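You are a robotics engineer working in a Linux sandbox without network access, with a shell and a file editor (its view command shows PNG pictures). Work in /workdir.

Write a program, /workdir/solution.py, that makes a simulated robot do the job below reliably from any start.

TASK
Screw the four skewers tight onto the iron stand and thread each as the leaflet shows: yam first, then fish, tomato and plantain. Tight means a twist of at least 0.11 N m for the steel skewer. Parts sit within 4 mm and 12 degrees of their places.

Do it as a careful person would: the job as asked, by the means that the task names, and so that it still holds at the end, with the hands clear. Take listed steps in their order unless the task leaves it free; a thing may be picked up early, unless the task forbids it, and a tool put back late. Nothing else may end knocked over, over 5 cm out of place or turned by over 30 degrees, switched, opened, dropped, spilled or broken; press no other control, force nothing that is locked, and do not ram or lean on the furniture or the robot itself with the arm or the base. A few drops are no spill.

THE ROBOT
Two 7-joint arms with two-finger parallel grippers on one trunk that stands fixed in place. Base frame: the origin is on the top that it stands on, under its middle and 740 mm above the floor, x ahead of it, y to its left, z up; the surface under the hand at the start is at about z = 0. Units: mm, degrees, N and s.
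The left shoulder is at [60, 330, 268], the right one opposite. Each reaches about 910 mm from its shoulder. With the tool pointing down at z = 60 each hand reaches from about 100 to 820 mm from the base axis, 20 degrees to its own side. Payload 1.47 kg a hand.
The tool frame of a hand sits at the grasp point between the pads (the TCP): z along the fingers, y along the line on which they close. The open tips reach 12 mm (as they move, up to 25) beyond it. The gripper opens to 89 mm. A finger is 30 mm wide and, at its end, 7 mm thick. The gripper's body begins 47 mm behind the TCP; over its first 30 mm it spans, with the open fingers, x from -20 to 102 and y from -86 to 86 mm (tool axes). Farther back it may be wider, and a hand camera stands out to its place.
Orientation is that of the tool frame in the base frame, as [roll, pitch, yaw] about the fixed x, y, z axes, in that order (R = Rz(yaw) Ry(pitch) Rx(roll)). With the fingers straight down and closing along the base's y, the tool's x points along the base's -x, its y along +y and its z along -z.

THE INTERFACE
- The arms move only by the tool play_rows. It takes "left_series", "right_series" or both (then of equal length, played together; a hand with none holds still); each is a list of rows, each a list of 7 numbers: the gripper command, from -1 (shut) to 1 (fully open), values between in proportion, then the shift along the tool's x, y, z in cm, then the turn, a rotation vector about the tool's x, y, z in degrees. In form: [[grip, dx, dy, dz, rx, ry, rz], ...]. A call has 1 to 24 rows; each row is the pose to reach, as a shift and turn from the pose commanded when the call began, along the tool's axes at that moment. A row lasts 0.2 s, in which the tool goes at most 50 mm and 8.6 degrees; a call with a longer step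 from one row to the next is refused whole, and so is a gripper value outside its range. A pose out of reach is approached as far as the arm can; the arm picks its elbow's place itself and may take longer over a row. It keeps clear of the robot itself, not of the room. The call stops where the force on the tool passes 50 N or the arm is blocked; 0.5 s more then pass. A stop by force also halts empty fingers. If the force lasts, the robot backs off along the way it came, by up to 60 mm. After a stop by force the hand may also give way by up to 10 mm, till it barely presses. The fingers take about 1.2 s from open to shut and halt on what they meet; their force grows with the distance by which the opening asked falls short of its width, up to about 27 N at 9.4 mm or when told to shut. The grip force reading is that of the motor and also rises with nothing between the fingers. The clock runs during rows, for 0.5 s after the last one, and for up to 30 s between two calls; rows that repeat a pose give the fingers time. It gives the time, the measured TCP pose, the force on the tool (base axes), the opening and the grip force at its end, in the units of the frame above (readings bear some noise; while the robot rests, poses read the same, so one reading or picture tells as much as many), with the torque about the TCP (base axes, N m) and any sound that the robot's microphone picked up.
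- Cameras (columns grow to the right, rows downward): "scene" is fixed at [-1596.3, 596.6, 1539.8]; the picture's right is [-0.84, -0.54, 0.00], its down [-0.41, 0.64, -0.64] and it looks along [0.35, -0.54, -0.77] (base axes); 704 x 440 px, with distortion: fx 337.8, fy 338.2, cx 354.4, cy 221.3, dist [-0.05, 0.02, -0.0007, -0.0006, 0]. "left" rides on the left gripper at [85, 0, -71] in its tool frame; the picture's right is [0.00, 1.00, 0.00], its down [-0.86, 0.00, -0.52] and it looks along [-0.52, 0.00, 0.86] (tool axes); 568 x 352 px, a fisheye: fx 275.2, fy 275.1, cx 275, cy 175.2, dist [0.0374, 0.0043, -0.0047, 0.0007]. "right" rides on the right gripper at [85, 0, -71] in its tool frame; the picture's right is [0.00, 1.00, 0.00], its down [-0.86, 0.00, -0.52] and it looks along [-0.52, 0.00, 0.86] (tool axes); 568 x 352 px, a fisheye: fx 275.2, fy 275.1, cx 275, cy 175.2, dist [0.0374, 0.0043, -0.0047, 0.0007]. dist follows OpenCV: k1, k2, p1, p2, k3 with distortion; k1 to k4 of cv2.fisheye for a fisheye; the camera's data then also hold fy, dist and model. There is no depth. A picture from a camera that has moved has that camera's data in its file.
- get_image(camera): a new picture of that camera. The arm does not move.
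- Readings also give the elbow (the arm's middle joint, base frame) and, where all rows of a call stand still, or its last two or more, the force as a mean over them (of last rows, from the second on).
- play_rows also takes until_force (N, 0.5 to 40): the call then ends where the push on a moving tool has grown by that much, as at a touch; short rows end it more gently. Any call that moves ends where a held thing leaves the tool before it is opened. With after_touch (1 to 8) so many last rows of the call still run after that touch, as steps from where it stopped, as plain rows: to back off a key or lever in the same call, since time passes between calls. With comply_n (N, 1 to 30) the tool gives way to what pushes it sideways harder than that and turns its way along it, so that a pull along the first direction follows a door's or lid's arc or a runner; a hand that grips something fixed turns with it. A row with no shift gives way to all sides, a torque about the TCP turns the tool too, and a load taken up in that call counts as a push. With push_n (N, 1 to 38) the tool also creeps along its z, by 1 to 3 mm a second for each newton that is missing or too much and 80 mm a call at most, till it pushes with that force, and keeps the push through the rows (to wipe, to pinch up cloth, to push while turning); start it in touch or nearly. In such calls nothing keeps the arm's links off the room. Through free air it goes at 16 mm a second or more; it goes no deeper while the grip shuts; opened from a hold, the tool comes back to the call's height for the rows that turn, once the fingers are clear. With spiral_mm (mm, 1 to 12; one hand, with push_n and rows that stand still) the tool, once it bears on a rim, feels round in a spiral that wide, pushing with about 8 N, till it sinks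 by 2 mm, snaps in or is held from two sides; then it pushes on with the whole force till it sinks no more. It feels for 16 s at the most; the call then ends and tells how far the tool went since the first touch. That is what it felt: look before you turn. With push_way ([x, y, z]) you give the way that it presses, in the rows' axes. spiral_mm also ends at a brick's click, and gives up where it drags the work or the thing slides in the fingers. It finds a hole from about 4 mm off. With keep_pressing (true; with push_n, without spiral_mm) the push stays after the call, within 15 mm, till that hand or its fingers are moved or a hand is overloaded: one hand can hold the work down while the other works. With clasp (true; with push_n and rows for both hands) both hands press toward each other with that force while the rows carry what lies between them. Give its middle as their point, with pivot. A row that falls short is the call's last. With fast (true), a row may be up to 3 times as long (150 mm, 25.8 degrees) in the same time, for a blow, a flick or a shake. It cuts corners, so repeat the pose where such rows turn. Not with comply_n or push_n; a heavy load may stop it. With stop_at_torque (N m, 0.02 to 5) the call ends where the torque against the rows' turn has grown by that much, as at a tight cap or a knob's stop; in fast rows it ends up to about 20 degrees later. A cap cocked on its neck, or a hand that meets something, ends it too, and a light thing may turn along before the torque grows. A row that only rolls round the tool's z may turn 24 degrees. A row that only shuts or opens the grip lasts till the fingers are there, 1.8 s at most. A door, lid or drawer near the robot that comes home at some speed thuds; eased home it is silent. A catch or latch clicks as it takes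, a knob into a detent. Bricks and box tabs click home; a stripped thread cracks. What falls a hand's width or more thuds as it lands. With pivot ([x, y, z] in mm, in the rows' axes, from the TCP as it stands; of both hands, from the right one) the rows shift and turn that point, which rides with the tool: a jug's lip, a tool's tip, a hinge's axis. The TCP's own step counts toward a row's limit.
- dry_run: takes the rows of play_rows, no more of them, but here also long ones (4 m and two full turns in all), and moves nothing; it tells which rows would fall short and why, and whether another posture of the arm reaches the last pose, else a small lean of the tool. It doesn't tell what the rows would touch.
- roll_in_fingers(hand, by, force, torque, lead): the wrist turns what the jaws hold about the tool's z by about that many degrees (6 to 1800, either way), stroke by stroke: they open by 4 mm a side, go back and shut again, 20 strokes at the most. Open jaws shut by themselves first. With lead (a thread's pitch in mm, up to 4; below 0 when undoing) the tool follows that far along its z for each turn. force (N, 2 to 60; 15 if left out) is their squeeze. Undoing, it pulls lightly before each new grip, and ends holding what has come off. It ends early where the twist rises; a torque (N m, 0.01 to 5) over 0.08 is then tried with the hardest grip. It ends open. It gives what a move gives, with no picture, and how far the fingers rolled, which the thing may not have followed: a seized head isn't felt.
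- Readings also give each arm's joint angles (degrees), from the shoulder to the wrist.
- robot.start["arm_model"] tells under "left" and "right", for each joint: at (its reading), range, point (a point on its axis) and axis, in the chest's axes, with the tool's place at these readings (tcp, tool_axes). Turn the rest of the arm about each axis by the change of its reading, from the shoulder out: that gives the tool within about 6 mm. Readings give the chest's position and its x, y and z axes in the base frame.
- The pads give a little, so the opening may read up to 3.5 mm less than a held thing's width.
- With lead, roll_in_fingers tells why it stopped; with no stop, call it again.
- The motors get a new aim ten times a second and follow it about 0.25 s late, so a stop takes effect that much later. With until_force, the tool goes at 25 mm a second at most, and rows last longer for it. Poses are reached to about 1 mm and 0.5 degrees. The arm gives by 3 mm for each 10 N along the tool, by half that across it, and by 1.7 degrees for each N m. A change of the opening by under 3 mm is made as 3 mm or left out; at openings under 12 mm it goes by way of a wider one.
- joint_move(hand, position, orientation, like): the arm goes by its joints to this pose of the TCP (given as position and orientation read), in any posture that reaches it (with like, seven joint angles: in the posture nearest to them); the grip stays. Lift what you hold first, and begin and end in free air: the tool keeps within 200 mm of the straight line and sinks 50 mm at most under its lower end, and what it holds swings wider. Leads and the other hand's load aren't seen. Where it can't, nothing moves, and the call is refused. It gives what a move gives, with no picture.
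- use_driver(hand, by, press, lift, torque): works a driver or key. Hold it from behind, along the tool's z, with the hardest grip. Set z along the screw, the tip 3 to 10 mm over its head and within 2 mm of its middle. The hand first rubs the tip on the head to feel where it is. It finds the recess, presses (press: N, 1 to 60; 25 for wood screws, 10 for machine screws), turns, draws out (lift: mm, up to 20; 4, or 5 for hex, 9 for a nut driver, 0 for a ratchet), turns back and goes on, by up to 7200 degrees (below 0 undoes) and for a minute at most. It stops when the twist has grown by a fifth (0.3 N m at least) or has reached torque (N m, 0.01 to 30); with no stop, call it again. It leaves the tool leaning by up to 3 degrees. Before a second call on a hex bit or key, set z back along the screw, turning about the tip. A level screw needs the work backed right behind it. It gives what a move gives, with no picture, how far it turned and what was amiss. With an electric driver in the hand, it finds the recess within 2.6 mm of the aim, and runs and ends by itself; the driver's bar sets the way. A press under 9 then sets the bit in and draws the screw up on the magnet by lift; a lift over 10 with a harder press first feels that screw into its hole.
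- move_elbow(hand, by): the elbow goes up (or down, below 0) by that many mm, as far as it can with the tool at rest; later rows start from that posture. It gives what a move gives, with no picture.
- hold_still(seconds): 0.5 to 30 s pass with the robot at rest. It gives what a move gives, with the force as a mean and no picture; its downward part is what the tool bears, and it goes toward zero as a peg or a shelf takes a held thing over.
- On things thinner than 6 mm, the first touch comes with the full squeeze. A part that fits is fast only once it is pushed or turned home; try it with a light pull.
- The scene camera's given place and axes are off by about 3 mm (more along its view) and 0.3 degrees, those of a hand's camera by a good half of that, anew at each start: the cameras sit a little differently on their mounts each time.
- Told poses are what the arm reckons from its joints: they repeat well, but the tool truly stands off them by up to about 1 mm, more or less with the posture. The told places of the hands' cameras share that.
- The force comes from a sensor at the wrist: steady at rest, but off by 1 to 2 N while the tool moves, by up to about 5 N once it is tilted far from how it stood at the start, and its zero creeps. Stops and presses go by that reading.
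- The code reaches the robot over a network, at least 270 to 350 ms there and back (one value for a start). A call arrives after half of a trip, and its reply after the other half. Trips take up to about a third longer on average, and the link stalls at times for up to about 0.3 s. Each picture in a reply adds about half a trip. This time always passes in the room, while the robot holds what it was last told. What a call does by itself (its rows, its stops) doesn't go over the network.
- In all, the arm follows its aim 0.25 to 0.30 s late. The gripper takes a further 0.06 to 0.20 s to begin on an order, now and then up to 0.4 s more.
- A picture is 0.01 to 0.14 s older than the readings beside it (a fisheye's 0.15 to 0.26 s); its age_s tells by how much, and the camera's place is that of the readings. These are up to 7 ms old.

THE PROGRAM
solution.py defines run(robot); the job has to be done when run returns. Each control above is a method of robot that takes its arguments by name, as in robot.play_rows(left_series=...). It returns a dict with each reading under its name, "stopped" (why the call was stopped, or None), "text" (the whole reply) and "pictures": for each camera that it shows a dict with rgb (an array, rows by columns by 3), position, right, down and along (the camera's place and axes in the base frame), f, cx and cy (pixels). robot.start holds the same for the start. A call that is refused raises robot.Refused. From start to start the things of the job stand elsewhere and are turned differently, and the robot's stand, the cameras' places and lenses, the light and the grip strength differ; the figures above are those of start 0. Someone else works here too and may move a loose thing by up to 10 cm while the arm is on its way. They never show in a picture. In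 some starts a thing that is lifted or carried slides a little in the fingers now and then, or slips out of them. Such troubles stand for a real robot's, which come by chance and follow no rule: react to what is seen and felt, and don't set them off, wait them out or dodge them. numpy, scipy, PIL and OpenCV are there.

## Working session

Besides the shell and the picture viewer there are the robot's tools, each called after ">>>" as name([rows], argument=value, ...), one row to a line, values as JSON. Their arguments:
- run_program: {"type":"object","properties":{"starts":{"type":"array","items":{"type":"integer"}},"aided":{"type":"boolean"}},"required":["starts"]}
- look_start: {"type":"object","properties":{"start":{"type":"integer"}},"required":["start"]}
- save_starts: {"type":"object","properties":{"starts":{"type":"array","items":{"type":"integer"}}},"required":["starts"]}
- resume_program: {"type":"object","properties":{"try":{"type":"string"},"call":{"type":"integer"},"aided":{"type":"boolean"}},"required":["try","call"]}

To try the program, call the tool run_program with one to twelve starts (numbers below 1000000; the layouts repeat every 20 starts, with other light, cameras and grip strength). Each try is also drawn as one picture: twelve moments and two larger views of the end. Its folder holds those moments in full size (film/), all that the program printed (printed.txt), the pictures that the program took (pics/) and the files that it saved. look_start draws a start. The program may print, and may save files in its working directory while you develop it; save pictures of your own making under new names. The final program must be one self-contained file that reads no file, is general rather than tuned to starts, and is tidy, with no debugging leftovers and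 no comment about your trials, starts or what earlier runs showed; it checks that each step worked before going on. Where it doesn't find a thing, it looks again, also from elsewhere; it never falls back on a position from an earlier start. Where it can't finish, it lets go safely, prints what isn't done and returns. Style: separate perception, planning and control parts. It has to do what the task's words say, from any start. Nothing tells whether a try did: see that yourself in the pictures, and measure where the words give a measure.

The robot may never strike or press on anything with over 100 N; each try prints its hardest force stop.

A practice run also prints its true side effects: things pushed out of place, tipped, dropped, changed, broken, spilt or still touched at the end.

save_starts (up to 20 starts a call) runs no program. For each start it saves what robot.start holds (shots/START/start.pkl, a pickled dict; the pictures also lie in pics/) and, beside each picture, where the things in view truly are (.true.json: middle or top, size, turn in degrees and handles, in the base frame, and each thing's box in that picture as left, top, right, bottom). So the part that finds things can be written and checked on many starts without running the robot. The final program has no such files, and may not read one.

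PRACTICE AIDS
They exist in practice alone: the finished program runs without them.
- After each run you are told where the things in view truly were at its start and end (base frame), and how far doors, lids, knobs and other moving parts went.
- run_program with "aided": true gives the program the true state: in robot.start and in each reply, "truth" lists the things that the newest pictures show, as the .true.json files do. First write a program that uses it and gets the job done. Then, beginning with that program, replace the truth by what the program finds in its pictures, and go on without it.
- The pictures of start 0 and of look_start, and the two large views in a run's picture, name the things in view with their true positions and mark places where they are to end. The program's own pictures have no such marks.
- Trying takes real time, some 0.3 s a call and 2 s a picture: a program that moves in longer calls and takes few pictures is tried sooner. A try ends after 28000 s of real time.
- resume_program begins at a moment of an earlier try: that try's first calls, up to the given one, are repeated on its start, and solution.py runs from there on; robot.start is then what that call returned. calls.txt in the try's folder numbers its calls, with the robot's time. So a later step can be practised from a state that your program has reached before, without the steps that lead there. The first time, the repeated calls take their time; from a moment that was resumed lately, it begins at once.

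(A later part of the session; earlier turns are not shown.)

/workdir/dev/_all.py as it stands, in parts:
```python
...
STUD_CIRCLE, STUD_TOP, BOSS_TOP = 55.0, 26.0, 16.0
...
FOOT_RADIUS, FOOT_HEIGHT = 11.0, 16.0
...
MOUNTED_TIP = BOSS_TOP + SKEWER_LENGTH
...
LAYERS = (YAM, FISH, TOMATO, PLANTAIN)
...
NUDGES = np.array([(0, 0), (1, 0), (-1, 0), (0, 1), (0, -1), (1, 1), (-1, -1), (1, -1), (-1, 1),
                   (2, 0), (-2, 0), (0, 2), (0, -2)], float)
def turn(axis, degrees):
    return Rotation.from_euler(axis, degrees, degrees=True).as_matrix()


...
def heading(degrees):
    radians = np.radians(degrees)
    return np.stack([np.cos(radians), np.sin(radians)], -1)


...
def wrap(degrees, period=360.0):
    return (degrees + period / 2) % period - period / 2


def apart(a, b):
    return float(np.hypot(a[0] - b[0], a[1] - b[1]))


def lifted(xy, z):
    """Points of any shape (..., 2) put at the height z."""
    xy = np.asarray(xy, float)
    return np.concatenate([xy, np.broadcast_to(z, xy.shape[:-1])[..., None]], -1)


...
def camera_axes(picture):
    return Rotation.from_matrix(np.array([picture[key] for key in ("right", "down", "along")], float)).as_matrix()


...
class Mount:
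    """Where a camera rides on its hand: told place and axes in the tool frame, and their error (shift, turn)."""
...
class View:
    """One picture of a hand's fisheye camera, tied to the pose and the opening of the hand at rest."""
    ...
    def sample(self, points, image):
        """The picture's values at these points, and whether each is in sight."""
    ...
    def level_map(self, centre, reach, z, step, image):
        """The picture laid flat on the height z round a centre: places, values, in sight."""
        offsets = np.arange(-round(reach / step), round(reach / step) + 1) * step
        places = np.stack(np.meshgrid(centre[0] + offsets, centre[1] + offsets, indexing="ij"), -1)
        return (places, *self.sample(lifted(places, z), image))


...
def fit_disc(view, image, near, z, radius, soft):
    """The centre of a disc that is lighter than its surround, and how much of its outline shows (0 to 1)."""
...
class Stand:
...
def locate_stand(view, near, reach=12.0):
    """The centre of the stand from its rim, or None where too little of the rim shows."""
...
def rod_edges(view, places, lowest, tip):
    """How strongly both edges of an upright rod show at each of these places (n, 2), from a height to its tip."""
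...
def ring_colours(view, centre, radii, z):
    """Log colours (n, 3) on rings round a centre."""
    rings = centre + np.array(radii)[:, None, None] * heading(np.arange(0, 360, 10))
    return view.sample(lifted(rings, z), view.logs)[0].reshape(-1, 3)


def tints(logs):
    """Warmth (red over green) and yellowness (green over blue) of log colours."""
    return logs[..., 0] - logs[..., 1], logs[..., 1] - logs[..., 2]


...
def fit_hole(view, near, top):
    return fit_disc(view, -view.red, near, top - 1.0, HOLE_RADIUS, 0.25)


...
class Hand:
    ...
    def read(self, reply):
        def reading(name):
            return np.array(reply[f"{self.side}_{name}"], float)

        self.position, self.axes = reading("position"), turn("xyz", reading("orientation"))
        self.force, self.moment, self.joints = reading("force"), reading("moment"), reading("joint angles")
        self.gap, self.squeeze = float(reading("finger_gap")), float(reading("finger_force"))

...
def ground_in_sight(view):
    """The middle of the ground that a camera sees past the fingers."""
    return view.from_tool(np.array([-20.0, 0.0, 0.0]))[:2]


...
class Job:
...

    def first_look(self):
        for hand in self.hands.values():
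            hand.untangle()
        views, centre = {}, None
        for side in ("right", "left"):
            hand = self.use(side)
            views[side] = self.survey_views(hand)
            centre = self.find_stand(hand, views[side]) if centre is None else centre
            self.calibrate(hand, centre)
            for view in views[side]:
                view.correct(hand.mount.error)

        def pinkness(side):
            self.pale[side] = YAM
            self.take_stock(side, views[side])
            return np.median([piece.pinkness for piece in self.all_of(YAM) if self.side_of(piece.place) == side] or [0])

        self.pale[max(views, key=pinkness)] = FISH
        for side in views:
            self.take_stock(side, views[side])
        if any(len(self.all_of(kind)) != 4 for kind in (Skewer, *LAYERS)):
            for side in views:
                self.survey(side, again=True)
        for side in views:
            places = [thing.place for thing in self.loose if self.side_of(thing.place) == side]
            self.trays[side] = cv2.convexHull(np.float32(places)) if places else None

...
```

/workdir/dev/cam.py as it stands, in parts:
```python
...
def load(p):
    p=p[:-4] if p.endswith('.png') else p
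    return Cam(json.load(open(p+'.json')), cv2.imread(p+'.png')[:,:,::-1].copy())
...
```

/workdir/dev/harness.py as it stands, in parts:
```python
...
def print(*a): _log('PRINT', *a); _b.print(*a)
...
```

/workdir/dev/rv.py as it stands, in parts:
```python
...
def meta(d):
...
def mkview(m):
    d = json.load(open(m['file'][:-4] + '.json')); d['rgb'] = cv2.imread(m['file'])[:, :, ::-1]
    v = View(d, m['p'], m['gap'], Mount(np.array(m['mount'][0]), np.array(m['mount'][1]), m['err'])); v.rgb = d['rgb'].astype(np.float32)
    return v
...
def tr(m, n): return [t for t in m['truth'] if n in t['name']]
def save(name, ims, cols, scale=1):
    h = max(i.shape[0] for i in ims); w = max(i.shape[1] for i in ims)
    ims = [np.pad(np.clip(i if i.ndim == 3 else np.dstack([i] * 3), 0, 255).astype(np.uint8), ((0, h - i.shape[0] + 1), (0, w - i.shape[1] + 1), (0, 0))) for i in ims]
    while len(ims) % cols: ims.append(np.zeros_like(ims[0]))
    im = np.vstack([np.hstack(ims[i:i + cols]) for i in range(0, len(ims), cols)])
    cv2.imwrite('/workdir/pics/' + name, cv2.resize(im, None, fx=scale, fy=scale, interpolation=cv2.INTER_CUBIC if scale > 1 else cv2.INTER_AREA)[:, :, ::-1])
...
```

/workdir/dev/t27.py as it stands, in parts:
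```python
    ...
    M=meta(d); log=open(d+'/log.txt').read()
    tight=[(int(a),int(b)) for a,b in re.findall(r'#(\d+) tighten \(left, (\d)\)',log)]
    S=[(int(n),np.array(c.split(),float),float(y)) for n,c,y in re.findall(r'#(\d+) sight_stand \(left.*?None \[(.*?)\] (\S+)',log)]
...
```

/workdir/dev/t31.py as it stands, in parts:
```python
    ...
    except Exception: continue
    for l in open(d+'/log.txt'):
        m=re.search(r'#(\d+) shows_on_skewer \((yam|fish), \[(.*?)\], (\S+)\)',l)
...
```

```bash
cd /workdir/dev; python3 - <<'E'
from rv import *
M=meta('049_start530')
ss=[m for m in M if m.get('tag')=='sight_stand']
for m in ss[-12:-10]:
    print(m['n']); 
    for t in m['truth']: print(t)
E
```

```text
272
{'name': 'iron skewer stand', 'centre': [286.0, -172.0, 13.0], 'yaw': 93.0, 'tilt': 0}
{'name': 'yam chunk', 'centre': [259.0, 152.0, 15.0], 'yaw': -90.0, 'tilt': 0}
{'name': 'fish chunk', 'centre': [248.0, -366.0, 15.0], 'yaw': -93.0, 'tilt': 0}
{'name': 'cherry tomato', 'centre': [244.0, -432.0, 17.0], 'yaw': -93.0, 'tilt': 0}
{'name': 'plantain chunk', 'centre': [323.0, 152.0, 14.0], 'yaw': -90.0, 'tilt': 0}
{'name': 'yam chunk', 'centre': [259.0, 94.0, 15.0], 'yaw': -90.0, 'tilt': 0}
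{'name': 'fish chunk', 'centre': [306.0, -369.0, 15.0], 'yaw': -93.0, 'tilt': 0}
{'name': 'cherry tomato', 'centre': [302.0, -435.0, 17.0], 'yaw': -93.0, 'tilt': 0}
{'name': 'plantain chunk', 'centre': [323.0, 94.0, 14.0], 'yaw': -90.0, 'tilt': 0}
{'name': 'yam chunk', 'centre': [259.0, 36.0, 15.0], 'yaw': -90.0, 'tilt': 0}
{'name': 'fish chunk', 'centre': [363.0, -372.0, 15.0], 'yaw': -93.0, 'tilt': 0}
{'name': 'cherry tomato', 'centre': [360.0, -438.0, 17.0], 'yaw': -93.0, 'tilt': 0}
{'name': 'plantain chunk', 'centre': [311.0, 23.0, 14.0], 'yaw': -68.0, 'tilt': 0}
{'name': 'yam chunk', 'centre': [259.0, -22.0, 15.0], 'yaw': -90.0, 'tilt': 0}
{'name': 'fish chunk', 'centre': [421.0, -375.0, 15.0], 'yaw': -93.0, 'tilt': 0}
{'name': 'cherry tomato', 'centre': [418.0, -441.0, 17.0], 'yaw': -93.0, 'tilt': 0}
274
{'name': 'iron skewer stand', 'centre': [286.0, -172.0, 13.0], 'yaw': 93.0, 'tilt': 0}
{'name': 'yam chunk', 'centre': [259.0, 152.0, 15.0], 'yaw': -90.0, 'tilt': 0}
{'name': 'fish chunk', 'centre': [248.0, -366.0, 15.0], 'yaw': -93.0, 'tilt': 0}
{'name': 'cherry tomato', 'centre': [244.0, -432.0, 17.0], 'yaw': -93.0, 'tilt': 0}
{'name': 'plantain chunk', 'centre': [323.0, 152.0, 14.0], 'yaw': -90.0, 'tilt': 0}
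{'name': 'yam chunk', 'centre': [259.0, 94.0, 15.0], 'yaw': -90.0, 'tilt': 0}
{'name': 'fish chunk', 'centre': [306.0, -369.0, 15.0], 'yaw': -93.0, 'tilt': 0}
{'name': 'cherry tomato', 'centre': [302.0, -435.0, 17.0], 'yaw': -93.0, 'tilt': 0}
{'name': 'plantain chunk', 'centre': [323.0, 94.0, 14.0], 'yaw': -90.0, 'tilt': 0}
{'name': 'yam chunk', 'centre': [259.0, 36.0, 15.0], 'yaw': -90.0, 'tilt': 0}
{'name': 'fish chunk', 'centre': [363.0, -372.0, 15.0], 'yaw': -93.0, 'tilt': 0}
{'name': 'cherry tomato', 'centre': [360.0, -438.0, 17.0], 'yaw': -93.0, 'tilt': 0}
{'name': 'plantain chunk', 'centre': [311.0, 23.0, 14.0], 'yaw': -68.0, 'tilt': 0}
{'name': 'yam chunk', 'centre': [259.0, -22.0, 15.0], 'yaw': -90.0, 'tilt': 0}
{'name': 'fish chunk', 'centre': [421.0, -375.0, 15.0], 'yaw': -93.0, 'tilt': 0}
{'name': 'cherry tomato', 'centre': [418.0, -441.0, 17.0], 'yaw': -93.0, 'tilt': 0}
```

```bash
cd /workdir; cat > dev/t40.py <<'E'
from rv import *
import re, pickle
rows=[]
seen=set()
for d in sorted(glob.glob('/workdir/runs/*/meta.json')):
    d=os.path.dirname(d)
    if not os.path.exists(d+'/log.txt'): continue
    try: M=meta(d)
    except Exception as e: continue
    ss=[m for m in M if m.get('tag')=='sight_stand']
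    if len(ss)<8: continue
    if d.split('_start')[1] in seen: continue
    log=open(d+'/log.txt').read()
    tight=[(int(n),int(i)) for n,i in re.findall(r'#(\d+) tighten \(left, (\d)\)',log)]
    if 'first_look' not in log: continue
    seen.add(d.split('_start')[1])
    food=re.search(r'#(\d+) grip_piece',log); food=int(food.group(1)) if food else 1e9
    for a,b in zip(ss[0::2],ss[1::2]):
        st=tr(a,'stand')
        if not st or a['side']!='left' or a['n']>food: continue
        V=[mkview(a),mkview(b)]
        c=locate_stand(V[1],np.array(st[0]['centre'][:2]))
        if c is None: continue
        stand=Stand(c,wrap(st[0]['yaw'],90))
        for i in range(4):
            occ=any(n<=a['n'] and k==i for n,k in tight)
            def shows(turned):
                stud = replace(stand, yaw=stand.yaw + turned).stud(i)
                return np.mean([fit_disc(view, view.red, stud, BOSS_TOP + FOOT_HEIGHT + 1.5, FOOT_RADIUS, 0.25)[1] for view in V])
            s=max(shows(t) for t in (-5,0,5))
            stud=stand.stud(i)
            r=[rod_edges(v, stud+0.75*NUDGES, BOSS_TOP+FOOT_HEIGHT+5, MOUNTED_TIP).max() for v in V]
            lev=[np.median(ring_colours(v,stud,[6.,8.],BOSS_TOP+FOOT_HEIGHT+1.5)[:,0])-np.median(ring_colours(v,stud,[22.,25.],6)[:,0]) for v in V]
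            rows.append((os.path.basename(d),a['n'],i,occ,s,max(r),np.mean(r),np.mean(lev),max(lev)))
pickle.dump(rows,open('/tmp/occ.pkl','wb'))
print(len(seen))
for occ in (False,True):
    R=np.array([r[4:] for r in rows if r[3]==occ]); print(occ,len(R)); print(np.percentile(R,[0,1,5,50,95,99,100],axis=0).T)
for r in sorted([r for r in rows if not r[3]],key=lambda r:-r[4])[:14]: print(r[:4],np.round(r[4:],2))
for r in sorted([r for r in rows if r[3]],key=lambda r:r[4])[:8]: print(r[:4],np.round(r[4:],2))
E
cd dev; time python3 t40.py
```

```text
67
False 509
[[ 0.17  0.18  0.21  0.32  0.69  0.79  0.98]
 [ 0.05  0.06  0.07  0.13  0.23  0.26  0.79]
 [ 0.05  0.06  0.06  0.11  0.19  0.22  0.78]
 [-0.2  -0.15 -0.1  -0.    0.1   0.14  0.91]
 [-0.15 -0.09 -0.05  0.05  0.16  0.24  1.02]]
True 819
[[0.86 0.88 0.91 0.97 0.99 1.   1.  ]
 [0.33 0.37 0.44 0.81 0.89 0.91 0.93]
 [0.28 0.33 0.39 0.69 0.85 0.88 0.91]
 [0.55 0.77 0.87 1.07 1.5  1.58 1.61]
 [0.57 0.83 0.93 1.16 1.81 1.9  1.97]]
('036_start507', 439, 0, False) [0.98 0.79 0.78 0.91 1.02]
('049_start530', 272, 2, False) [0.81 0.14 0.13 0.08 0.1 ]
('049_start530', 151, 2, False) [0.81 0.14 0.14 0.09 0.11]
('049_start530', 122, 2, False) [0.8  0.18 0.15 0.09 0.11]
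('049_start530', 93, 2, False) [0.8  0.17 0.16 0.1  0.12]
('049_start530', 349, 2, False) [0.79 0.15 0.14 0.1  0.13]
('049_start530', 180, 2, False) [0.79 0.15 0.13 0.08 0.11]
('049_start530', 64, 2, False) [0.79 0.15 0.14 0.08 0.11]
('049_start530', 209, 2, False) [0.78 0.14 0.13 0.07 0.09]
('049_start530', 431, 2, False) [0.78 0.16 0.15 0.08 0.12]
('049_start537', 34, 2, False) [0.78 0.19 0.18 0.08 0.08]
('039_start524', 64, 2, False) [0.75 0.14 0.13 0.05 0.09]
('049_start546', 34, 2, False) [0.73 0.17 0.15 0.06 0.09]
('049_start538', 32, 2, False) [0.73 0.24 0.2  0.07 0.08]
('019_start427', 227, 2, True) [0.86 0.81 0.78 0.89 1.02]
('046_start527', 224, 2, True) [0.87 0.81 0.8  1.02 1.05]
('019_start432', 309, 2, True) [0.87 0.81 0.78 0.9  0.97]
('025_start472', 227, 2, True) [0.88 0.82 0.8  1.07 1.17]
('019_start432', 95, 2, True) [0.88 0.86 0.8  0.89 0.93]
('046_start527', 97, 2, True) [0.88 0.87 0.8  1.01 1.08]
('025_start472', 163, 2, True) [0.88 0.82 0.82 1.07 1.16]
('019_start427', 307, 2, True) [0.88 0.84 0.77 0.91 1.05]
real	0m28.927s
user	0m28.220s
sys	0m0.664s
```

```bash
cd /workdir; cat > dev/t41.py <<'E'
from rv import *
import re, pickle
rows=[]; dish={}
seen=set()
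for d in sorted(glob.glob('/workdir/runs/*/meta.json')):
    d=os.path.dirname(d)
    if not os.path.exists(d+'/log.txt'): continue
    try: M=meta(d)
    except Exception as e: continue
    s=d.split('_start')[1]
    if s in seen: continue
    log=open(d+'/log.txt').read()
    if 'first_look' not in log or not any(m.get('tag')=='calibrate' for m in M): continue
    if not tr(M[0],'stand'): continue
    seen.add(s)
    for side in ('left','right'):
        cols=[]
        for m in [m for m in M if m['tag']=='calibrate' and m['side']==side][:4]:
            st=tr(m,'stand')
            if not st: continue
            v=mkview(m); c=np.array(st[0]['centre'][:2])
            pts=lifted(c+np.array([5.,15,25,35])[:,None,None]*heading(np.arange(0,360,5.)),6.)
            rgb,ok=v.sample(pts,v.rgb)
            cols.append(rgb[ok].mean(0))
        dish[s,side]=np.array(cols)
    for m in M:
        if m['tag'] not in ('survey_views','confirm'): continue
        v=mkview(m)
        for t in m['truth']:
            f=[f for f in LAYERS if f.name in t['name']]
            if not f or t['centre'][2]>20 or t['tilt']>10: continue
            f=f[0]; c=np.array(t['centre'][:2]); top=4+f.height
            if apart(c,ground_in_sight(v))>200: continue
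            rings=lifted(c+np.array([6.5,8,9.5,11])[:,None,None]*heading(np.arange(0,360,10.)),top)
            if not v.sample(rings,v.red)[1].all(): continue
            h,q=fit_hole(v,c,top)
            if q<0.75: continue
            logs=ring_colours(v,h,[6.5,8,9.5,11],top)
            w,y=tints(logs)
            rows.append((s,m['side'],m['tag'],m['n'],f.name,np.median(logs[:,0]),np.median(w),np.median(y),np.percentile(w,90)-np.percentile(w,10),np.percentile(w-y,75)))
pickle.dump((rows,dish),open('/tmp/col.pkl','wb'))
print(len(seen),len(rows))
E
cd dev; time python3 t41.py
cat > /tmp/p.py <<'E'
import pickle, numpy as np
np.set_printoptions(suppress=True,precision=2,linewidth=200)
rows,dish=pickle.load(open('/tmp/col.pkl','rb'))
out=[]
for (s,side),c in dish.items():
    if not len(c): continue
    l=np.log(c); w=l[:,0]-l[:,1]; y=l[:,1]-l[:,2]
    line='%4s %5s dish %3.0f w %5.2f±%.2f y %5.2f±%.2f |'%(s,side,c.mean(),w.mean(),w.std(),y.mean(),y.std())
    for f in (('yam','plantain') if side=='left' else ('fish','tomato')):
        R=np.array([r[5:] for r in rows if r[0]==s and r[1]==side and r[4]==f])
        if len(R): line+=' %s w %5.2f [%5.2f %5.2f] y %5.2f [%5.2f %5.2f]'%(f[:3],np.median(R[:,1]),R[:,1].min(),R[:,1].max(),np.median(R[:,2]),R[:,2].min(),R[:,2].max())
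    out.append((side,w.mean()+y.mean(),line))
for side in ('left','right'):
    o=sorted(x for x in out if x[0]==side)
    for x in o[:7]+o[len(o)//2-1:len(o)//2+1]+o[-8:]: print(x[2])
E
python3 /tmp/p.py
```

```text
72 14272
 509  left dish  25 w -0.04±0.01 y -0.01±0.01 | yam w  0.02 [ 0.01  0.06] y  0.20 [ 0.17  0.28] pla w  0.26 [ 0.21  0.35] y  0.86 [ 0.54  1.30]
 432  left dish  34 w  0.00±0.01 y -0.01±0.01 | yam w  0.05 [ 0.04  0.08] y  0.21 [ 0.17  0.23] pla w  0.30 [ 0.25  0.39] y  0.89 [ 0.58  1.33]
 539  left dish  30 w  0.02±0.01 y  0.02±0.01 | yam w  0.06 [ 0.05  0.09] y  0.22 [ 0.20  0.27] pla w  0.30 [ 0.25  0.37] y  0.95 [ 0.67  1.36]
 532  left dish  32 w  0.04±0.00 y  0.02±0.01 | yam w  0.06 [ 0.00  0.11] y  0.18 [ 0.13  0.29] pla w  0.28 [ 0.20  0.43] y  0.83 [ 0.45  1.37]
 526  left dish  27 w  0.02±0.01 y  0.06±0.01 | yam w  0.04 [ 0.03  0.08] y  0.22 [ 0.19  0.28] pla w  0.25 [ 0.23  0.36] y  0.68 [ 0.58  1.05]
 401  left dish  41 w  0.07±0.01 y  0.03±0.02 | yam w  0.03 [ 0.00  0.13] y  0.16 [ 0.09  0.26] pla w  0.25 [ 0.14  0.46] y  0.62 [ 0.48  1.38]
 505  left dish  22 w -0.01±0.01 y  0.11±0.02 | yam w  0.02 [ 0.01  0.06] y  0.25 [ 0.23  0.34] pla w  0.28 [ 0.21  0.38] y  0.99 [ 0.67  1.47]
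 458  left dish  29 w  0.09±0.01 y  0.12±0.02 | yam w  0.05 [ 0.00  0.13] y  0.21 [ 0.17  0.34] pla w  0.24 [ 0.19  0.45] y  0.66 [ 0.52  1.46]
 423  left dish  33 w  0.07±0.00 y  0.14±0.01 | yam w  0.08 [ 0.07  0.11] y  0.28 [ 0.26  0.34] pla w  0.30 [ 0.26  0.44] y  0.90 [ 0.67  1.47]
 425  left dish  25 w  0.14±0.00 y  0.18±0.02 | yam w  0.12 [ 0.11  0.15] y  0.30 [ 0.28  0.36] pla w  0.35 [ 0.32  0.47] y  0.92 [ 0.76  1.52]
 493  left dish  20 w  0.13±0.02 y  0.19±0.03 | yam w  0.12 [ 0.11  0.14] y  0.31 [ 0.30  0.33] pla w  0.36 [ 0.35  0.43] y  0.85 [ 0.76  1.17]
 460  left dish  23 w  0.20±0.00 y  0.13±0.01 | yam w  0.18 [ 0.16  0.20] y  0.31 [ 0.29  0.34] pla w  0.45 [ 0.39  0.53] y  1.18 [ 0.78  1.54]
 442  left dish  22 w  0.15±0.02 y  0.18±0.03 | yam w  0.13 [ 0.11  0.17] y  0.32 [ 0.30  0.38] pla w  0.38 [ 0.34  0.50] y  0.95 [ 0.71  1.50]
 450  left dish  20 w  0.15±0.01 y  0.19±0.02 | yam w  0.12 [ 0.10  0.16] y  0.27 [ 0.22  0.37] pla w  0.34 [ 0.27  0.52] y  1.03 [ 0.57  1.55]
 430  left dish  21 w  0.17±0.01 y  0.18±0.01 | yam w  0.13 [ 0.13  0.17] y  0.32 [ 0.31  0.36] pla w  0.35 [ 0.33  0.51] y  0.85 [ 0.71  1.50]
 510  left dish  23 w  0.19±0.01 y  0.20±0.02 | yam w  0.15 [ 0.13  0.19] y  0.32 [ 0.27  0.39] pla w  0.37 [ 0.31  0.55] y  0.98 [ 0.64  1.61]
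 533  left dish  19 w  0.42±0.02 y  0.39±0.04 | yam w  0.24 [ 0.09  0.34] y  0.34 [ 0.30  0.49] pla w  0.45 [ 0.28  0.68] y  1.11 [ 0.66  1.65]
 509 right dish  37 w -0.04±0.00 y -0.04±0.01 | fis w  0.13 [ 0.06  0.17] y  0.06 [ 0.01  0.11] tom w  1.30 [ 0.61  1.56] y  0.25 [ 0.16  0.35]
 432 right dish  46 w -0.01±0.00 y -0.06±0.01 | fis w  0.13 [ 0.07  0.16] y  0.04 [ 0.01  0.07] tom w  1.36 [ 0.55  1.53] y  0.23 [ 0.14  0.34]
 401 right dish  56 w -0.01±0.00 y -0.03±0.00 | fis w  0.10 [ 0.02  0.14] y  0.07 [ 0.02  0.09] tom w  1.06 [ 0.67  1.49] y  0.28 [ 0.18  0.39]
 521 right dish  56 w -0.01±0.00 y  0.03±0.00 | fis w  0.11 [ 0.01  0.16] y  0.10 [ 0.02  0.14] tom w  1.16 [ 0.65  1.49] y  0.31 [ 0.21  0.44]
 422 right dish  57 w -0.00±0.00 y  0.03±0.00 | fis w  0.10 [ 0.01  0.17] y  0.09 [ 0.02  0.13] tom w  1.17 [ 0.54  1.51] y  0.32 [ 0.19  0.45]
 532 right dish  37 w  0.04±0.00 y -0.01±0.00 | fis w  0.19 [ 0.13  0.22] y  0.09 [ 0.05  0.12] tom w  1.38 [ 0.73  1.62] y  0.29 [ 0.18  0.42]
 539 right dish  44 w  0.04±0.01 y -0.01±0.01 | fis w  0.14 [ 0.08  0.18] y  0.05 [ 0.01  0.08] tom w  1.15 [ 0.54  1.51] y  0.25 [ 0.15  0.30]
 511 right dish  50 w  0.09±0.01 y  0.08±0.01 | fis w  0.16 [ 0.07  0.21] y  0.12 [ 0.05  0.17] tom w  1.27 [ 0.70  1.63] y  0.39 [ 0.26  0.55]
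 503 right dish  48 w  0.05±0.00 y  0.12±0.01 | fis w  0.16 [ 0.11  0.22] y  0.16 [ 0.12  0.21] tom w  1.28 [ 0.68  1.59] y  0.42 [ 0.26  0.55]
 533 right dish  43 w  0.12±0.00 y  0.13±0.00 | fis w  0.25 [ 0.09  0.28] y  0.19 [ 0.12  0.21] tom w  1.36 [ 0.93  1.64] y  0.41 [ 0.30  0.59]
 529 right dish  43 w  0.11±0.00 y  0.15±0.00 | fis w  0.24 [ 0.15  0.28] y  0.21 [ 0.16  0.25] tom w  1.46 [ 0.71  1.68] y  0.45 [ 0.33  0.60]
 530 right dish  42 w  0.11±0.00 y  0.15±0.00 | fis w  0.19 [ 0.09  0.23] y  0.19 [ 0.09  0.21] tom w  1.23 [ 0.65  1.61] y  0.38 [ 0.29  0.58]
 507 right dish  41 w  0.10±0.00 y  0.16±0.01 | fis w  0.20 [ 0.10  0.24] y  0.19 [ 0.11  0.22] tom w  1.28 [ 0.66  1.58] y  0.39 [ 0.28  0.52]
 470 right dish  44 w  0.14±0.01 y  0.13±0.01 | fis w  0.23 [ 0.16  0.28] y  0.17 [ 0.12  0.20] tom w  1.16 [ 0.75  1.71] y  0.38 [ 0.29  0.49]
 457 right dish  38 w  0.13±0.01 y  0.16±0.01 | fis w  0.22 [ 0.14  0.26] y  0.19 [ 0.13  0.21] tom w  1.23 [ 0.71  1.65] y  0.43 [ 0.32  0.56]
 420 right dish  46 w  0.13±0.01 y  0.16±0.01 | fis w  0.23 [ 0.14  0.26] y  0.21 [ 0.16  0.24] tom w  1.28 [ 0.64  1.61] y  0.41 [ 0.33  0.53]
 448 right dish  40 w  0.14±0.01 y  0.24±0.02 | fis w  0.21 [ 0.12  0.25] y  0.23 [ 0.16  0.26] tom w  1.20 [ 0.65  1.60] y  0.48 [ 0.37  0.58]
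real	2m12.703s
user	1m59.832s
sys	0m9.657s
```

>>> save_starts(starts=[1000,1001,1002,1003,1004,1005,1006,1007,1008,1009,1010,1011,1012,1013,1014,1015,1016,1017,1018,1019])

```text
shots/1000: start.pkl, pics/000_scene.true.json, pics/000_right.true.json, pics/000_left.true.json
shots/1001: start.pkl, pics/000_scene.true.json, pics/000_right.true.json, pics/000_left.true.json
shots/1002: start.pkl, pics/000_scene.true.json, pics/000_right.true.json, pics/000_left.true.json
shots/1003: start.pkl, pics/000_scene.true.json, pics/000_right.true.json, pics/000_left.true.json
shots/1004: start.pkl, pics/000_scene.true.json, pics/000_right.true.json, pics/000_left.true.json
shots/1005: start.pkl, pics/000_scene.true.json, pics/000_right.true.json, pics/000_left.true.json
shots/1006: start.pkl, pics/000_scene.true.json, pics/000_right.true.json, pics/000_left.true.json
shots/1007: start.pkl, pics/000_scene.true.json, pics/000_right.true.json, pics/000_left.true.json
shots/1008: start.pkl, pics/000_scene.true.json, pics/000_right.true.json, pics/000_left.true.json
shots/1009: start.pkl, pics/000_scene.true.json, pics/000_right.true.json, pics/000_left.true.json
shots/1010: start.pkl, pics/000_scene.true.json, pics/000_right.true.json, pics/000_left.true.json
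shots/1011: start.pkl, pics/000_scene.true.json, pics/000_right.true.json, pics/000_left.true.json
shots/1012: start.pkl, pics/000_scene.true.json, pics/000_right.true.json, pics/000_left.true.json
shots/1013: start.pkl, pics/000_scene.true.json, pics/000_right.true.json, pics/000_left.true.json
shots/1014: start.pkl, pics/000_scene.true.json, pics/000_right.true.json, pics/000_left.true.json
shots/1015: start.pkl, pics/000_scene.true.json, pics/000_right.true.json, pics/000_left.true.json
shots/1016: start.pkl, pics/000_scene.true.json, pics/000_right.true.json, pics/000_left.true.json
shots/1017: start.pkl, pics/000_scene.true.json, pics/000_right.true.json, pics/000_left.true.json
shots/1018: start.pkl, pics/000_scene.true.json, pics/000_right.true.json, pics/000_left.true.json
shots/1019: start.pkl, pics/000_scene.true.json, pics/000_right.true.json, pics/000_left.true.json
```

>>> save_starts(starts=[1020,1021,1022,1023,1024,1025,1026,1027,1028,1029,1030,1031,1032,1033,1034,1035,1036,1037,1038,1039])

```text
shots/1020: start.pkl, pics/000_scene.true.json, pics/000_right.true.json, pics/000_left.true.json
shots/1021: start.pkl, pics/000_scene.true.json, pics/000_right.true.json, pics/000_left.true.json
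shots/1022: start.pkl, pics/000_scene.true.json, pics/000_right.true.json, pics/000_left.true.json
shots/1023: start.pkl, pics/000_scene.true.json, pics/000_right.true.json, pics/000_left.true.json
shots/1024: start.pkl, pics/000_scene.true.json, pics/000_right.true.json, pics/000_left.true.json
shots/1025: start.pkl, pics/000_scene.true.json, pics/000_right.true.json, pics/000_left.true.json
shots/1026: start.pkl, pics/000_scene.true.json, pics/000_right.true.json, pics/000_left.true.json
shots/1027: start.pkl, pics/000_scene.true.json, pics/000_right.true.json, pics/000_left.true.json
shots/1028: start.pkl, pics/000_scene.true.json, pics/000_right.true.json, pics/000_left.true.json
shots/1029: start.pkl, pics/000_scene.true.json, pics/000_right.true.json, pics/000_left.true.json
shots/1030: start.pkl, pics/000_scene.true.json, pics/000_right.true.json, pics/000_left.true.json
shots/1031: start.pkl, pics/000_scene.true.json, pics/000_right.true.json, pics/000_left.true.json
shots/1032: start.pkl, pics/000_scene.true.json, pics/000_right.true.json, pics/000_left.true.json
shots/1033: start.pkl, pics/000_scene.true.json, pics/000_right.true.json, pics/000_left.true.json
shots/1034: start.pkl, pics/000_scene.true.json, pics/000_right.true.json, pics/000_left.true.json
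shots/1035: start.pkl, pics/000_scene.true.json, pics/000_right.true.json, pics/000_left.true.json
shots/1036: start.pkl, pics/000_scene.true.json, pics/000_right.true.json, pics/000_left.true.json
shots/1037: start.pkl, pics/000_scene.true.json, pics/000_right.true.json, pics/000_left.true.json
shots/1038: start.pkl, pics/000_scene.true.json, pics/000_right.true.json, pics/000_left.true.json
shots/1039: start.pkl, pics/000_scene.true.json, pics/000_right.true.json, pics/000_left.true.json
```

>>> save_starts(starts=[1040,1041,1042,1043,1044,1045,1046,1047,1048,1049,1050,1051,1052,1053,1054,1055,1056,1057,1058,1059])

```text
shots/1040: start.pkl, pics/000_scene.true.json, pics/000_right.true.json, pics/000_left.true.json
shots/1041: start.pkl, pics/000_scene.true.json, pics/000_right.true.json, pics/000_left.true.json
shots/1042: start.pkl, pics/000_scene.true.json, pics/000_right.true.json, pics/000_left.true.json
shots/1043: start.pkl, pics/000_scene.true.json, pics/000_right.true.json, pics/000_left.true.json
shots/1044: start.pkl, pics/000_scene.true.json, pics/000_right.true.json, pics/000_left.true.json
shots/1045: start.pkl, pics/000_scene.true.json, pics/000_right.true.json, pics/000_left.true.json
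shots/1046: start.pkl, pics/000_scene.true.json, pics/000_right.true.json, pics/000_left.true.json
shots/1047: start.pkl, pics/000_scene.true.json, pics/000_right.true.json, pics/000_left.true.json
shots/1048: start.pkl, pics/000_scene.true.json, pics/000_right.true.json, pics/000_left.true.json
shots/1049: start.pkl, pics/000_scene.true.json, pics/000_right.true.json, pics/000_left.true.json
shots/1050: start.pkl, pics/000_scene.true.json, pics/000_right.true.json, pics/000_left.true.json
shots/1051: start.pkl, pics/000_scene.true.json, pics/000_right.true.json, pics/000_left.true.json
shots/1052: start.pkl, pics/000_scene.true.json, pics/000_right.true.json, pics/000_left.true.json
shots/1053: start.pkl, pics/000_scene.true.json, pics/000_right.true.json, pics/000_left.true.json
shots/1054: start.pkl, pics/000_scene.true.json, pics/000_right.true.json, pics/000_left.true.json
shots/1055: start.pkl, pics/000_scene.true.json, pics/000_right.true.json, pics/000_left.true.json
shots/1056: start.pkl, pics/000_scene.true.json, pics/000_right.true.json, pics/000_left.true.json
shots/1057: start.pkl, pics/000_scene.true.json, pics/000_right.true.json, pics/000_left.true.json
shots/1058: start.pkl, pics/000_scene.true.json, pics/000_right.true.json, pics/000_left.true.json
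shots/1059: start.pkl, pics/000_scene.true.json, pics/000_right.true.json, pics/000_left.true.json
```

>>> save_starts(starts=[1060,1061,1062,1063,1064,1065,1066,1067,1068,1069,1070,1071,1072,1073,1074,1075,1076,1077,1078,1079])

```text
shots/1060: start.pkl, pics/000_scene.true.json, pics/000_right.true.json, pics/000_left.true.json
shots/1061: start.pkl, pics/000_scene.true.json, pics/000_right.true.json, pics/000_left.true.json
shots/1062: start.pkl, pics/000_scene.true.json, pics/000_right.true.json, pics/000_left.true.json
shots/1063: start.pkl, pics/000_scene.true.json, pics/000_right.true.json, pics/000_left.true.json
shots/1064: start.pkl, pics/000_scene.true.json, pics/000_right.true.json, pics/000_left.true.json
shots/1065: start.pkl, pics/000_scene.true.json, pics/000_right.true.json, pics/000_left.true.json
shots/1066: start.pkl, pics/000_scene.true.json, pics/000_right.true.json, pics/000_left.true.json
shots/1067: start.pkl, pics/000_scene.true.json, pics/000_right.true.json, pics/000_left.true.json
shots/1068: start.pkl, pics/000_scene.true.json, pics/000_right.true.json, pics/000_left.true.json
shots/1069: start.pkl, pics/000_scene.true.json, pics/000_right.true.json, pics/000_left.true.json
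shots/1070: start.pkl, pics/000_scene.true.json, pics/000_right.true.json, pics/000_left.true.json
shots/1071: start.pkl, pics/000_scene.true.json, pics/000_right.true.json, pics/000_left.true.json
shots/1072: start.pkl, pics/000_scene.true.json, pics/000_right.true.json, pics/000_left.true.json
shots/1073: start.pkl, pics/000_scene.true.json, pics/000_right.true.json, pics/000_left.true.json
shots/1074: start.pkl, pics/000_scene.true.json, pics/000_right.true.json, pics/000_left.true.json
shots/1075: start.pkl, pics/000_scene.true.json, pics/000_right.true.json, pics/000_left.true.json
shots/1076: start.pkl, pics/000_scene.true.json, pics/000_right.true.json, pics/000_left.true.json
shots/1077: start.pkl, pics/000_scene.true.json, pics/000_right.true.json, pics/000_left.true.json
shots/1078: start.pkl, pics/000_scene.true.json, pics/000_right.true.json, pics/000_left.true.json
shots/1079: start.pkl, pics/000_scene.true.json, pics/000_right.true.json, pics/000_left.true.json
```

>>> save_starts(starts=[1080,1081,1082,1083,1084,1085,1086,1087,1088,1089,1090,1091,1092,1093,1094,1095,1096,1097,1098,1099])

```text
shots/1080: start.pkl, pics/000_scene.true.json, pics/000_right.true.json, pics/000_left.true.json
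shots/1081: start.pkl, pics/000_scene.true.json, pics/000_right.true.json, pics/000_left.true.json
shots/1082: start.pkl, pics/000_scene.true.json, pics/000_right.true.json, pics/000_left.true.json
shots/1083: start.pkl, pics/000_scene.true.json, pics/000_right.true.json, pics/000_left.true.json
shots/1084: start.pkl, pics/000_scene.true.json, pics/000_right.true.json, pics/000_left.true.json
shots/1085: start.pkl, pics/000_scene.true.json, pics/000_right.true.json, pics/000_left.true.json
shots/1086: start.pkl, pics/000_scene.true.json, pics/000_right.true.json, pics/000_left.true.json
shots/1087: start.pkl, pics/000_scene.true.json, pics/000_right.true.json, pics/000_left.true.json
shots/1088: start.pkl, pics/000_scene.true.json, pics/000_right.true.json, pics/000_left.true.json
shots/1089: start.pkl, pics/000_scene.true.json, pics/000_right.true.json, pics/000_left.true.json
shots/1090: start.pkl, pics/000_scene.true.json, pics/000_right.true.json, pics/000_left.true.json
shots/1091: start.pkl, pics/000_scene.true.json, pics/000_right.true.json, pics/000_left.true.json
shots/1092: start.pkl, pics/000_scene.true.json, pics/000_right.true.json, pics/000_left.true.json
shots/1093: start.pkl, pics/000_scene.true.json, pics/000_right.true.json, pics/000_left.true.json
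shots/1094: start.pkl, pics/000_scene.true.json, pics/000_right.true.json, pics/000_left.true.json
shots/1095: start.pkl, pics/000_scene.true.json, pics/000_right.true.json, pics/000_left.true.json
shots/1096: start.pkl, pics/000_scene.true.json, pics/000_right.true.json, pics/000_left.true.json
shots/1097: start.pkl, pics/000_scene.true.json, pics/000_right.true.json, pics/000_left.true.json
shots/1098: start.pkl, pics/000_scene.true.json, pics/000_right.true.json, pics/000_left.true.json
shots/1099: start.pkl, pics/000_scene.true.json, pics/000_right.true.json, pics/000_left.true.json
```

>>> save_starts(starts=[1100,1101,1102,1103,1104,1105,1106,1107,1108,1109,1110,1111,1112,1113,1114,1115,1116,1117,1118,1119])

```text
shots/1100: start.pkl, pics/000_scene.true.json, pics/000_right.true.json, pics/000_left.true.json
shots/1101: start.pkl, pics/000_scene.true.json, pics/000_right.true.json, pics/000_left.true.json
shots/1102: start.pkl, pics/000_scene.true.json, pics/000_right.true.json, pics/000_left.true.json
shots/1103: start.pkl, pics/000_scene.true.json, pics/000_right.true.json, pics/000_left.true.json
shots/1104: start.pkl, pics/000_scene.true.json, pics/000_right.true.json, pics/000_left.true.json
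shots/1105: start.pkl, pics/000_scene.true.json, pics/000_right.true.json, pics/000_left.true.json
shots/1106: start.pkl, pics/000_scene.true.json, pics/000_right.true.json, pics/000_left.true.json
shots/1107: start.pkl, pics/000_scene.true.json, pics/000_right.true.json, pics/000_left.true.json
shots/1108: start.pkl, pics/000_scene.true.json, pics/000_right.true.json, pics/000_left.true.json
shots/1109: start.pkl, pics/000_scene.true.json, pics/000_right.true.json, pics/000_left.true.json
shots/1110: start.pkl, pics/000_scene.true.json, pics/000_right.true.json, pics/000_left.true.json
shots/1111: start.pkl, pics/000_scene.true.json, pics/000_right.true.json, pics/000_left.true.json
shots/1112: start.pkl, pics/000_scene.true.json, pics/000_right.true.json, pics/000_left.true.json
shots/1113: start.pkl, pics/000_scene.true.json, pics/000_right.true.json, pics/000_left.true.json
shots/1114: start.pkl, pics/000_scene.true.json, pics/000_right.true.json, pics/000_left.true.json
shots/1115: start.pkl, pics/000_scene.true.json, pics/000_right.true.json, pics/000_left.true.json
shots/1116: start.pkl, pics/000_scene.true.json, pics/000_right.true.json, pics/000_left.true.json
shots/1117: start.pkl, pics/000_scene.true.json, pics/000_right.true.json, pics/000_left.true.json
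shots/1118: start.pkl, pics/000_scene.true.json, pics/000_right.true.json, pics/000_left.true.json
shots/1119: start.pkl, pics/000_scene.true.json, pics/000_right.true.json, pics/000_left.true.json
```

>>> save_starts(starts=[1120,1121,1122,1123,1124,1125,1126,1127,1128,1129,1130,1131,1132,1133,1134,1135,1136,1137,1138,1139])

```text
shots/1120: start.pkl, pics/000_scene.true.json, pics/000_right.true.json, pics/000_left.true.json
shots/1121: start.pkl, pics/000_scene.true.json, pics/000_right.true.json, pics/000_left.true.json
shots/1122: start.pkl, pics/000_scene.true.json, pics/000_right.true.json, pics/000_left.true.json
shots/1123: start.pkl, pics/000_scene.true.json, pics/000_right.true.json, pics/000_left.true.json
shots/1124: start.pkl, pics/000_scene.true.json, pics/000_right.true.json, pics/000_left.true.json
shots/1125: start.pkl, pics/000_scene.true.json, pics/000_right.true.json, pics/000_left.true.json
shots/1126: start.pkl, pics/000_scene.true.json, pics/000_right.true.json, pics/000_left.true.json
shots/1127: start.pkl, pics/000_scene.true.json, pics/000_right.true.json, pics/000_left.true.json
shots/1128: start.pkl, pics/000_scene.true.json, pics/000_right.true.json, pics/000_left.true.json
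shots/1129: start.pkl, pics/000_scene.true.json, pics/000_right.true.json, pics/000_left.true.json
shots/1130: start.pkl, pics/000_scene.true.json, pics/000_right.true.json, pics/000_left.true.json
shots/1131: start.pkl, pics/000_scene.true.json, pics/000_right.true.json, pics/000_left.true.json
shots/1132: start.pkl, pics/000_scene.true.json, pics/000_right.true.json, pics/000_left.true.json
shots/1133: start.pkl, pics/000_scene.true.json, pics/000_right.true.json, pics/000_left.true.json
shots/1134: start.pkl, pics/000_scene.true.json, pics/000_right.true.json, pics/000_left.true.json
shots/1135: start.pkl, pics/000_scene.true.json, pics/000_right.true.json, pics/000_left.true.json
shots/1136: start.pkl, pics/000_scene.true.json, pics/000_right.true.json, pics/000_left.true.json
shots/1137: start.pkl, pics/000_scene.true.json, pics/000_right.true.json, pics/000_left.true.json
shots/1138: start.pkl, pics/000_scene.true.json, pics/000_right.true.json, pics/000_left.true.json
shots/1139: start.pkl, pics/000_scene.true.json, pics/000_right.true.json, pics/000_left.true.json
```

>>> save_starts(starts=[1140,1141,1142,1143,1144,1145,1146,1147,1148,1149,1150,1151,1152,1153,1154,1155,1156,1157,1158,1159])

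```text
shots/1140: start.pkl, pics/000_scene.true.json, pics/000_right.true.json, pics/000_left.true.json
shots/1141: start.pkl, pics/000_scene.true.json, pics/000_right.true.json, pics/000_left.true.json
shots/1142: start.pkl, pics/000_scene.true.json, pics/000_right.true.json, pics/000_left.true.json
shots/1143: start.pkl, pics/000_scene.true.json, pics/000_right.true.json, pics/000_left.true.json
shots/1144: start.pkl, pics/000_scene.true.json, pics/000_right.true.json, pics/000_left.true.json
shots/1145: start.pkl, pics/000_scene.true.json, pics/000_right.true.json, pics/000_left.true.json
shots/1146: start.pkl, pics/000_scene.true.json, pics/000_right.true.json, pics/000_left.true.json
shots/1147: start.pkl, pics/000_scene.true.json, pics/000_right.true.json, pics/000_left.true.json
shots/1148: start.pkl, pics/000_scene.true.json, pics/000_right.true.json, pics/000_left.true.json
shots/1149: start.pkl, pics/000_scene.true.json, pics/000_right.true.json, pics/000_left.true.json
shots/1150: start.pkl, pics/000_scene.true.json, pics/000_right.true.json, pics/000_left.true.json
shots/1151: start.pkl, pics/000_scene.true.json, pics/000_right.true.json, pics/000_left.true.json
shots/1152: start.pkl, pics/000_scene.true.json, pics/000_right.true.json, pics/000_left.true.json
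shots/1153: start.pkl, pics/000_scene.true.json, pics/000_right.true.json, pics/000_left.true.json
shots/1154: start.pkl, pics/000_scene.true.json, pics/000_right.true.json, pics/000_left.true.json
shots/1155: start.pkl, pics/000_scene.true.json, pics/000_right.true.json, pics/000_left.true.json
shots/1156: start.pkl, pics/000_scene.true.json, pics/000_right.true.json, pics/000_left.true.json
shots/1157: start.pkl, pics/000_scene.true.json, pics/000_right.true.json, pics/000_left.true.json
shots/1158: start.pkl, pics/000_scene.true.json, pics/000_right.true.json, pics/000_left.true.json
shots/1159: start.pkl, pics/000_scene.true.json, pics/000_right.true.json, pics/000_left.true.json
```

```bash
cd /workdir; cat > dev/t42.py <<'E'
from rv import *
import pickle
out=[]
for s in sorted(os.listdir('/workdir/shots'),key=int):
    st=pickle.load(open(f'/workdir/shots/{s}/start.pkl','rb'))
    for side in ('left','right'):
        p=st['pictures'][side]; rgb=np.asarray(p['rgb'],np.float32)
        pos=np.array(st[side+'_position']); ax=turn('xyz',st[side+'_orientation'])
        v=View(p,pos,89,Mount(ax.T@(p['position']-pos),camera_axes(p)@ax))
        pl,val,ok=v.level_map(np.array([380.,-60.]),400,0.,4.,rgb)
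        ok&=(pl[...,0]>200)&(pl[...,0]<560)
        l=np.log(val[ok]+6); w,y=tints(l)
        wood=(w>0.08)&(y>0.12)&(w<0.7)
        g=v.grey; hp=g-cv2.medianBlur(g,5)
        flat=(g>80)&(g<220)&(v.clear>0)
        grain=np.median(np.abs((g-cv2.GaussianBlur(g,(0,0),1.5))[flat]))
        g1=cv2.GaussianBlur(g,(0,0),0.7); g2=cv2.GaussianBlur(g,(0,0),2.5)
        mag=lambda a:np.hypot(cv2.Sobel(a,5,1,0),cv2.Sobel(a,5,0,1))
        sharp=np.percentile(mag(g1)[v.clear>0],99.7)/np.percentile(mag(g2)[v.clear>0],99.7)
        out.append((int(s),side,np.median(w[wood]),np.median(y[wood]),np.median(val[ok][wood][:,1]),grain,sharp,(rgb[...,0]>=254)[v.clear>0].mean(),np.percentile(g[v.clear>0],3)))
pickle.dump(out,open('/tmp/cams.pkl','wb'))
names='w y level grain sharp clipped dark'.split()
for side in ('left','right'):
    O=[o for o in out if o[1]==side]; R=np.array([o[2:] for o in O])
    print(side)
    for k,n in enumerate(names):
        i=np.argsort(R[:,k])
        print('%8s'%n,np.percentile(R[:,k],[5,50,95]),'low',[(O[j][0],round(float(R[j,k]),2)) for j in i[:4]],'high',[(O[j][0],round(float(R[j,k]),2)) for j in i[-4:]])
E
cd dev; time python3 t42.py
```

```text
left
       w [0.15 0.21 0.25] low [(1112, 0.1), (1117, 0.11), (1141, 0.12), (1143, 0.12)] high [(1116, 0.28), (1137, 0.29), (1001, 0.3), (1150, 0.31)]
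       y [0.3  0.37 0.42] low [(1029, 0.26), (1143, 0.27), (1057, 0.28), (1129, 0.29)] high [(1116, 0.44), (16, 0.44), (1076, 0.46), (0, 0.46)]
   level [103.46 126.61 157.04] low [(1112, 75.6), (1022, 83.58), (1090, 95.32), (1120, 95.42)] high [(1102, 163.32), (1122, 164.55), (1094, 165.54), (1113, 179.61)]
   grain [0.61 0.95 1.63] low [(2, 0.54), (1153, 0.55), (314, 0.56), (1096, 0.56)] high [(1091, 1.8), (1008, 1.8), (13, 1.81), (1117, 1.87)]
   sharp [1.9  2.2  2.45] low [(1155, 1.68), (1055, 1.7), (1081, 1.75), (1118, 1.79)] high [(1143, 2.53), (1008, 2.57), (1018, 2.59), (316, 2.63)]
 clipped [0.   0.   0.11] low [(3, 0.0), (2, 0.0), (6, 0.0), (7, 0.0)] high [(1142, 0.21), (1028, 0.24), (1113, 0.26), (1121, 0.28)]
    dark [22.65 32.   43.02] low [(16, 18.67), (1139, 19.67), (1147, 21.0), (1154, 21.33)] high [(1050, 45.0), (1113, 46.67), (1082, 49.33), (1142, 52.0)]
right
       w [0.16 0.21 0.25] low [(1070, 0.12), (14, 0.13), (1058, 0.14), (1111, 0.14)] high [(1159, 0.27), (1123, 0.27), (314, 0.3), (1075, 0.39)]
       y [0.3  0.37 0.42] low [(1071, 0.25), (1029, 0.26), (1143, 0.27), (1154, 0.28)] high [(1022, 0.45), (1030, 0.45), (0, 0.46), (1075, 0.49)]
   level [101.61 125.91 156.36] low [(1123, 83.59), (1024, 95.15), (1, 95.45), (1126, 96.05)] high [(1097, 167.83), (1074, 176.1), (1070, 182.06), (1035, 192.37)]
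   grain [0.82 1.24 1.91] low [(1043, 0.7), (1123, 0.71), (1024, 0.71), (300, 0.72)] high [(1057, 2.09), (1073, 2.13), (1104, 2.28), (1035, 2.79)]
   sharp [1.95 2.23 2.5 ] low [(1063, 1.79), (1042, 1.81), (318, 1.81), (1033, 1.84)] high [(304, 2.58), (1132, 2.6), (1072, 2.65), (1061, 2.66)]
 clipped [0.   0.   0.05] low [(1, 0.0), (3, 0.0), (6, 0.0), (4, 0.0)] high [(0, 0.11), (1097, 0.14), (1135, 0.24), (1035, 0.57)]
    dark [20.33 27.33 36.02] low [(1123, 15.33), (1001, 18.67), (1020, 19.0), (1, 19.33)] high [(1070, 40.0), (1036, 43.67), (1135, 50.33), (1035, 79.33)]
real	0m13.111s
user	0m11.632s
sys	0m1.144s
```

```bash
cd /workdir/dev; python3 - <<'E'
from rv import *
L=[(1035,'right'),(1075,'right'),(1112,'left'),(1113,'left'),(1121,'left'),(1135,'right'),(1155,'left'),(1150,'left'),(1123,'right')]
save('a.png',[cv2.imread(f'/workdir/shots/{s}/pics/000_{c}.png')[:,:,::-1] for s,c in L],3,0.8)
E
```

```text
(no output)
```

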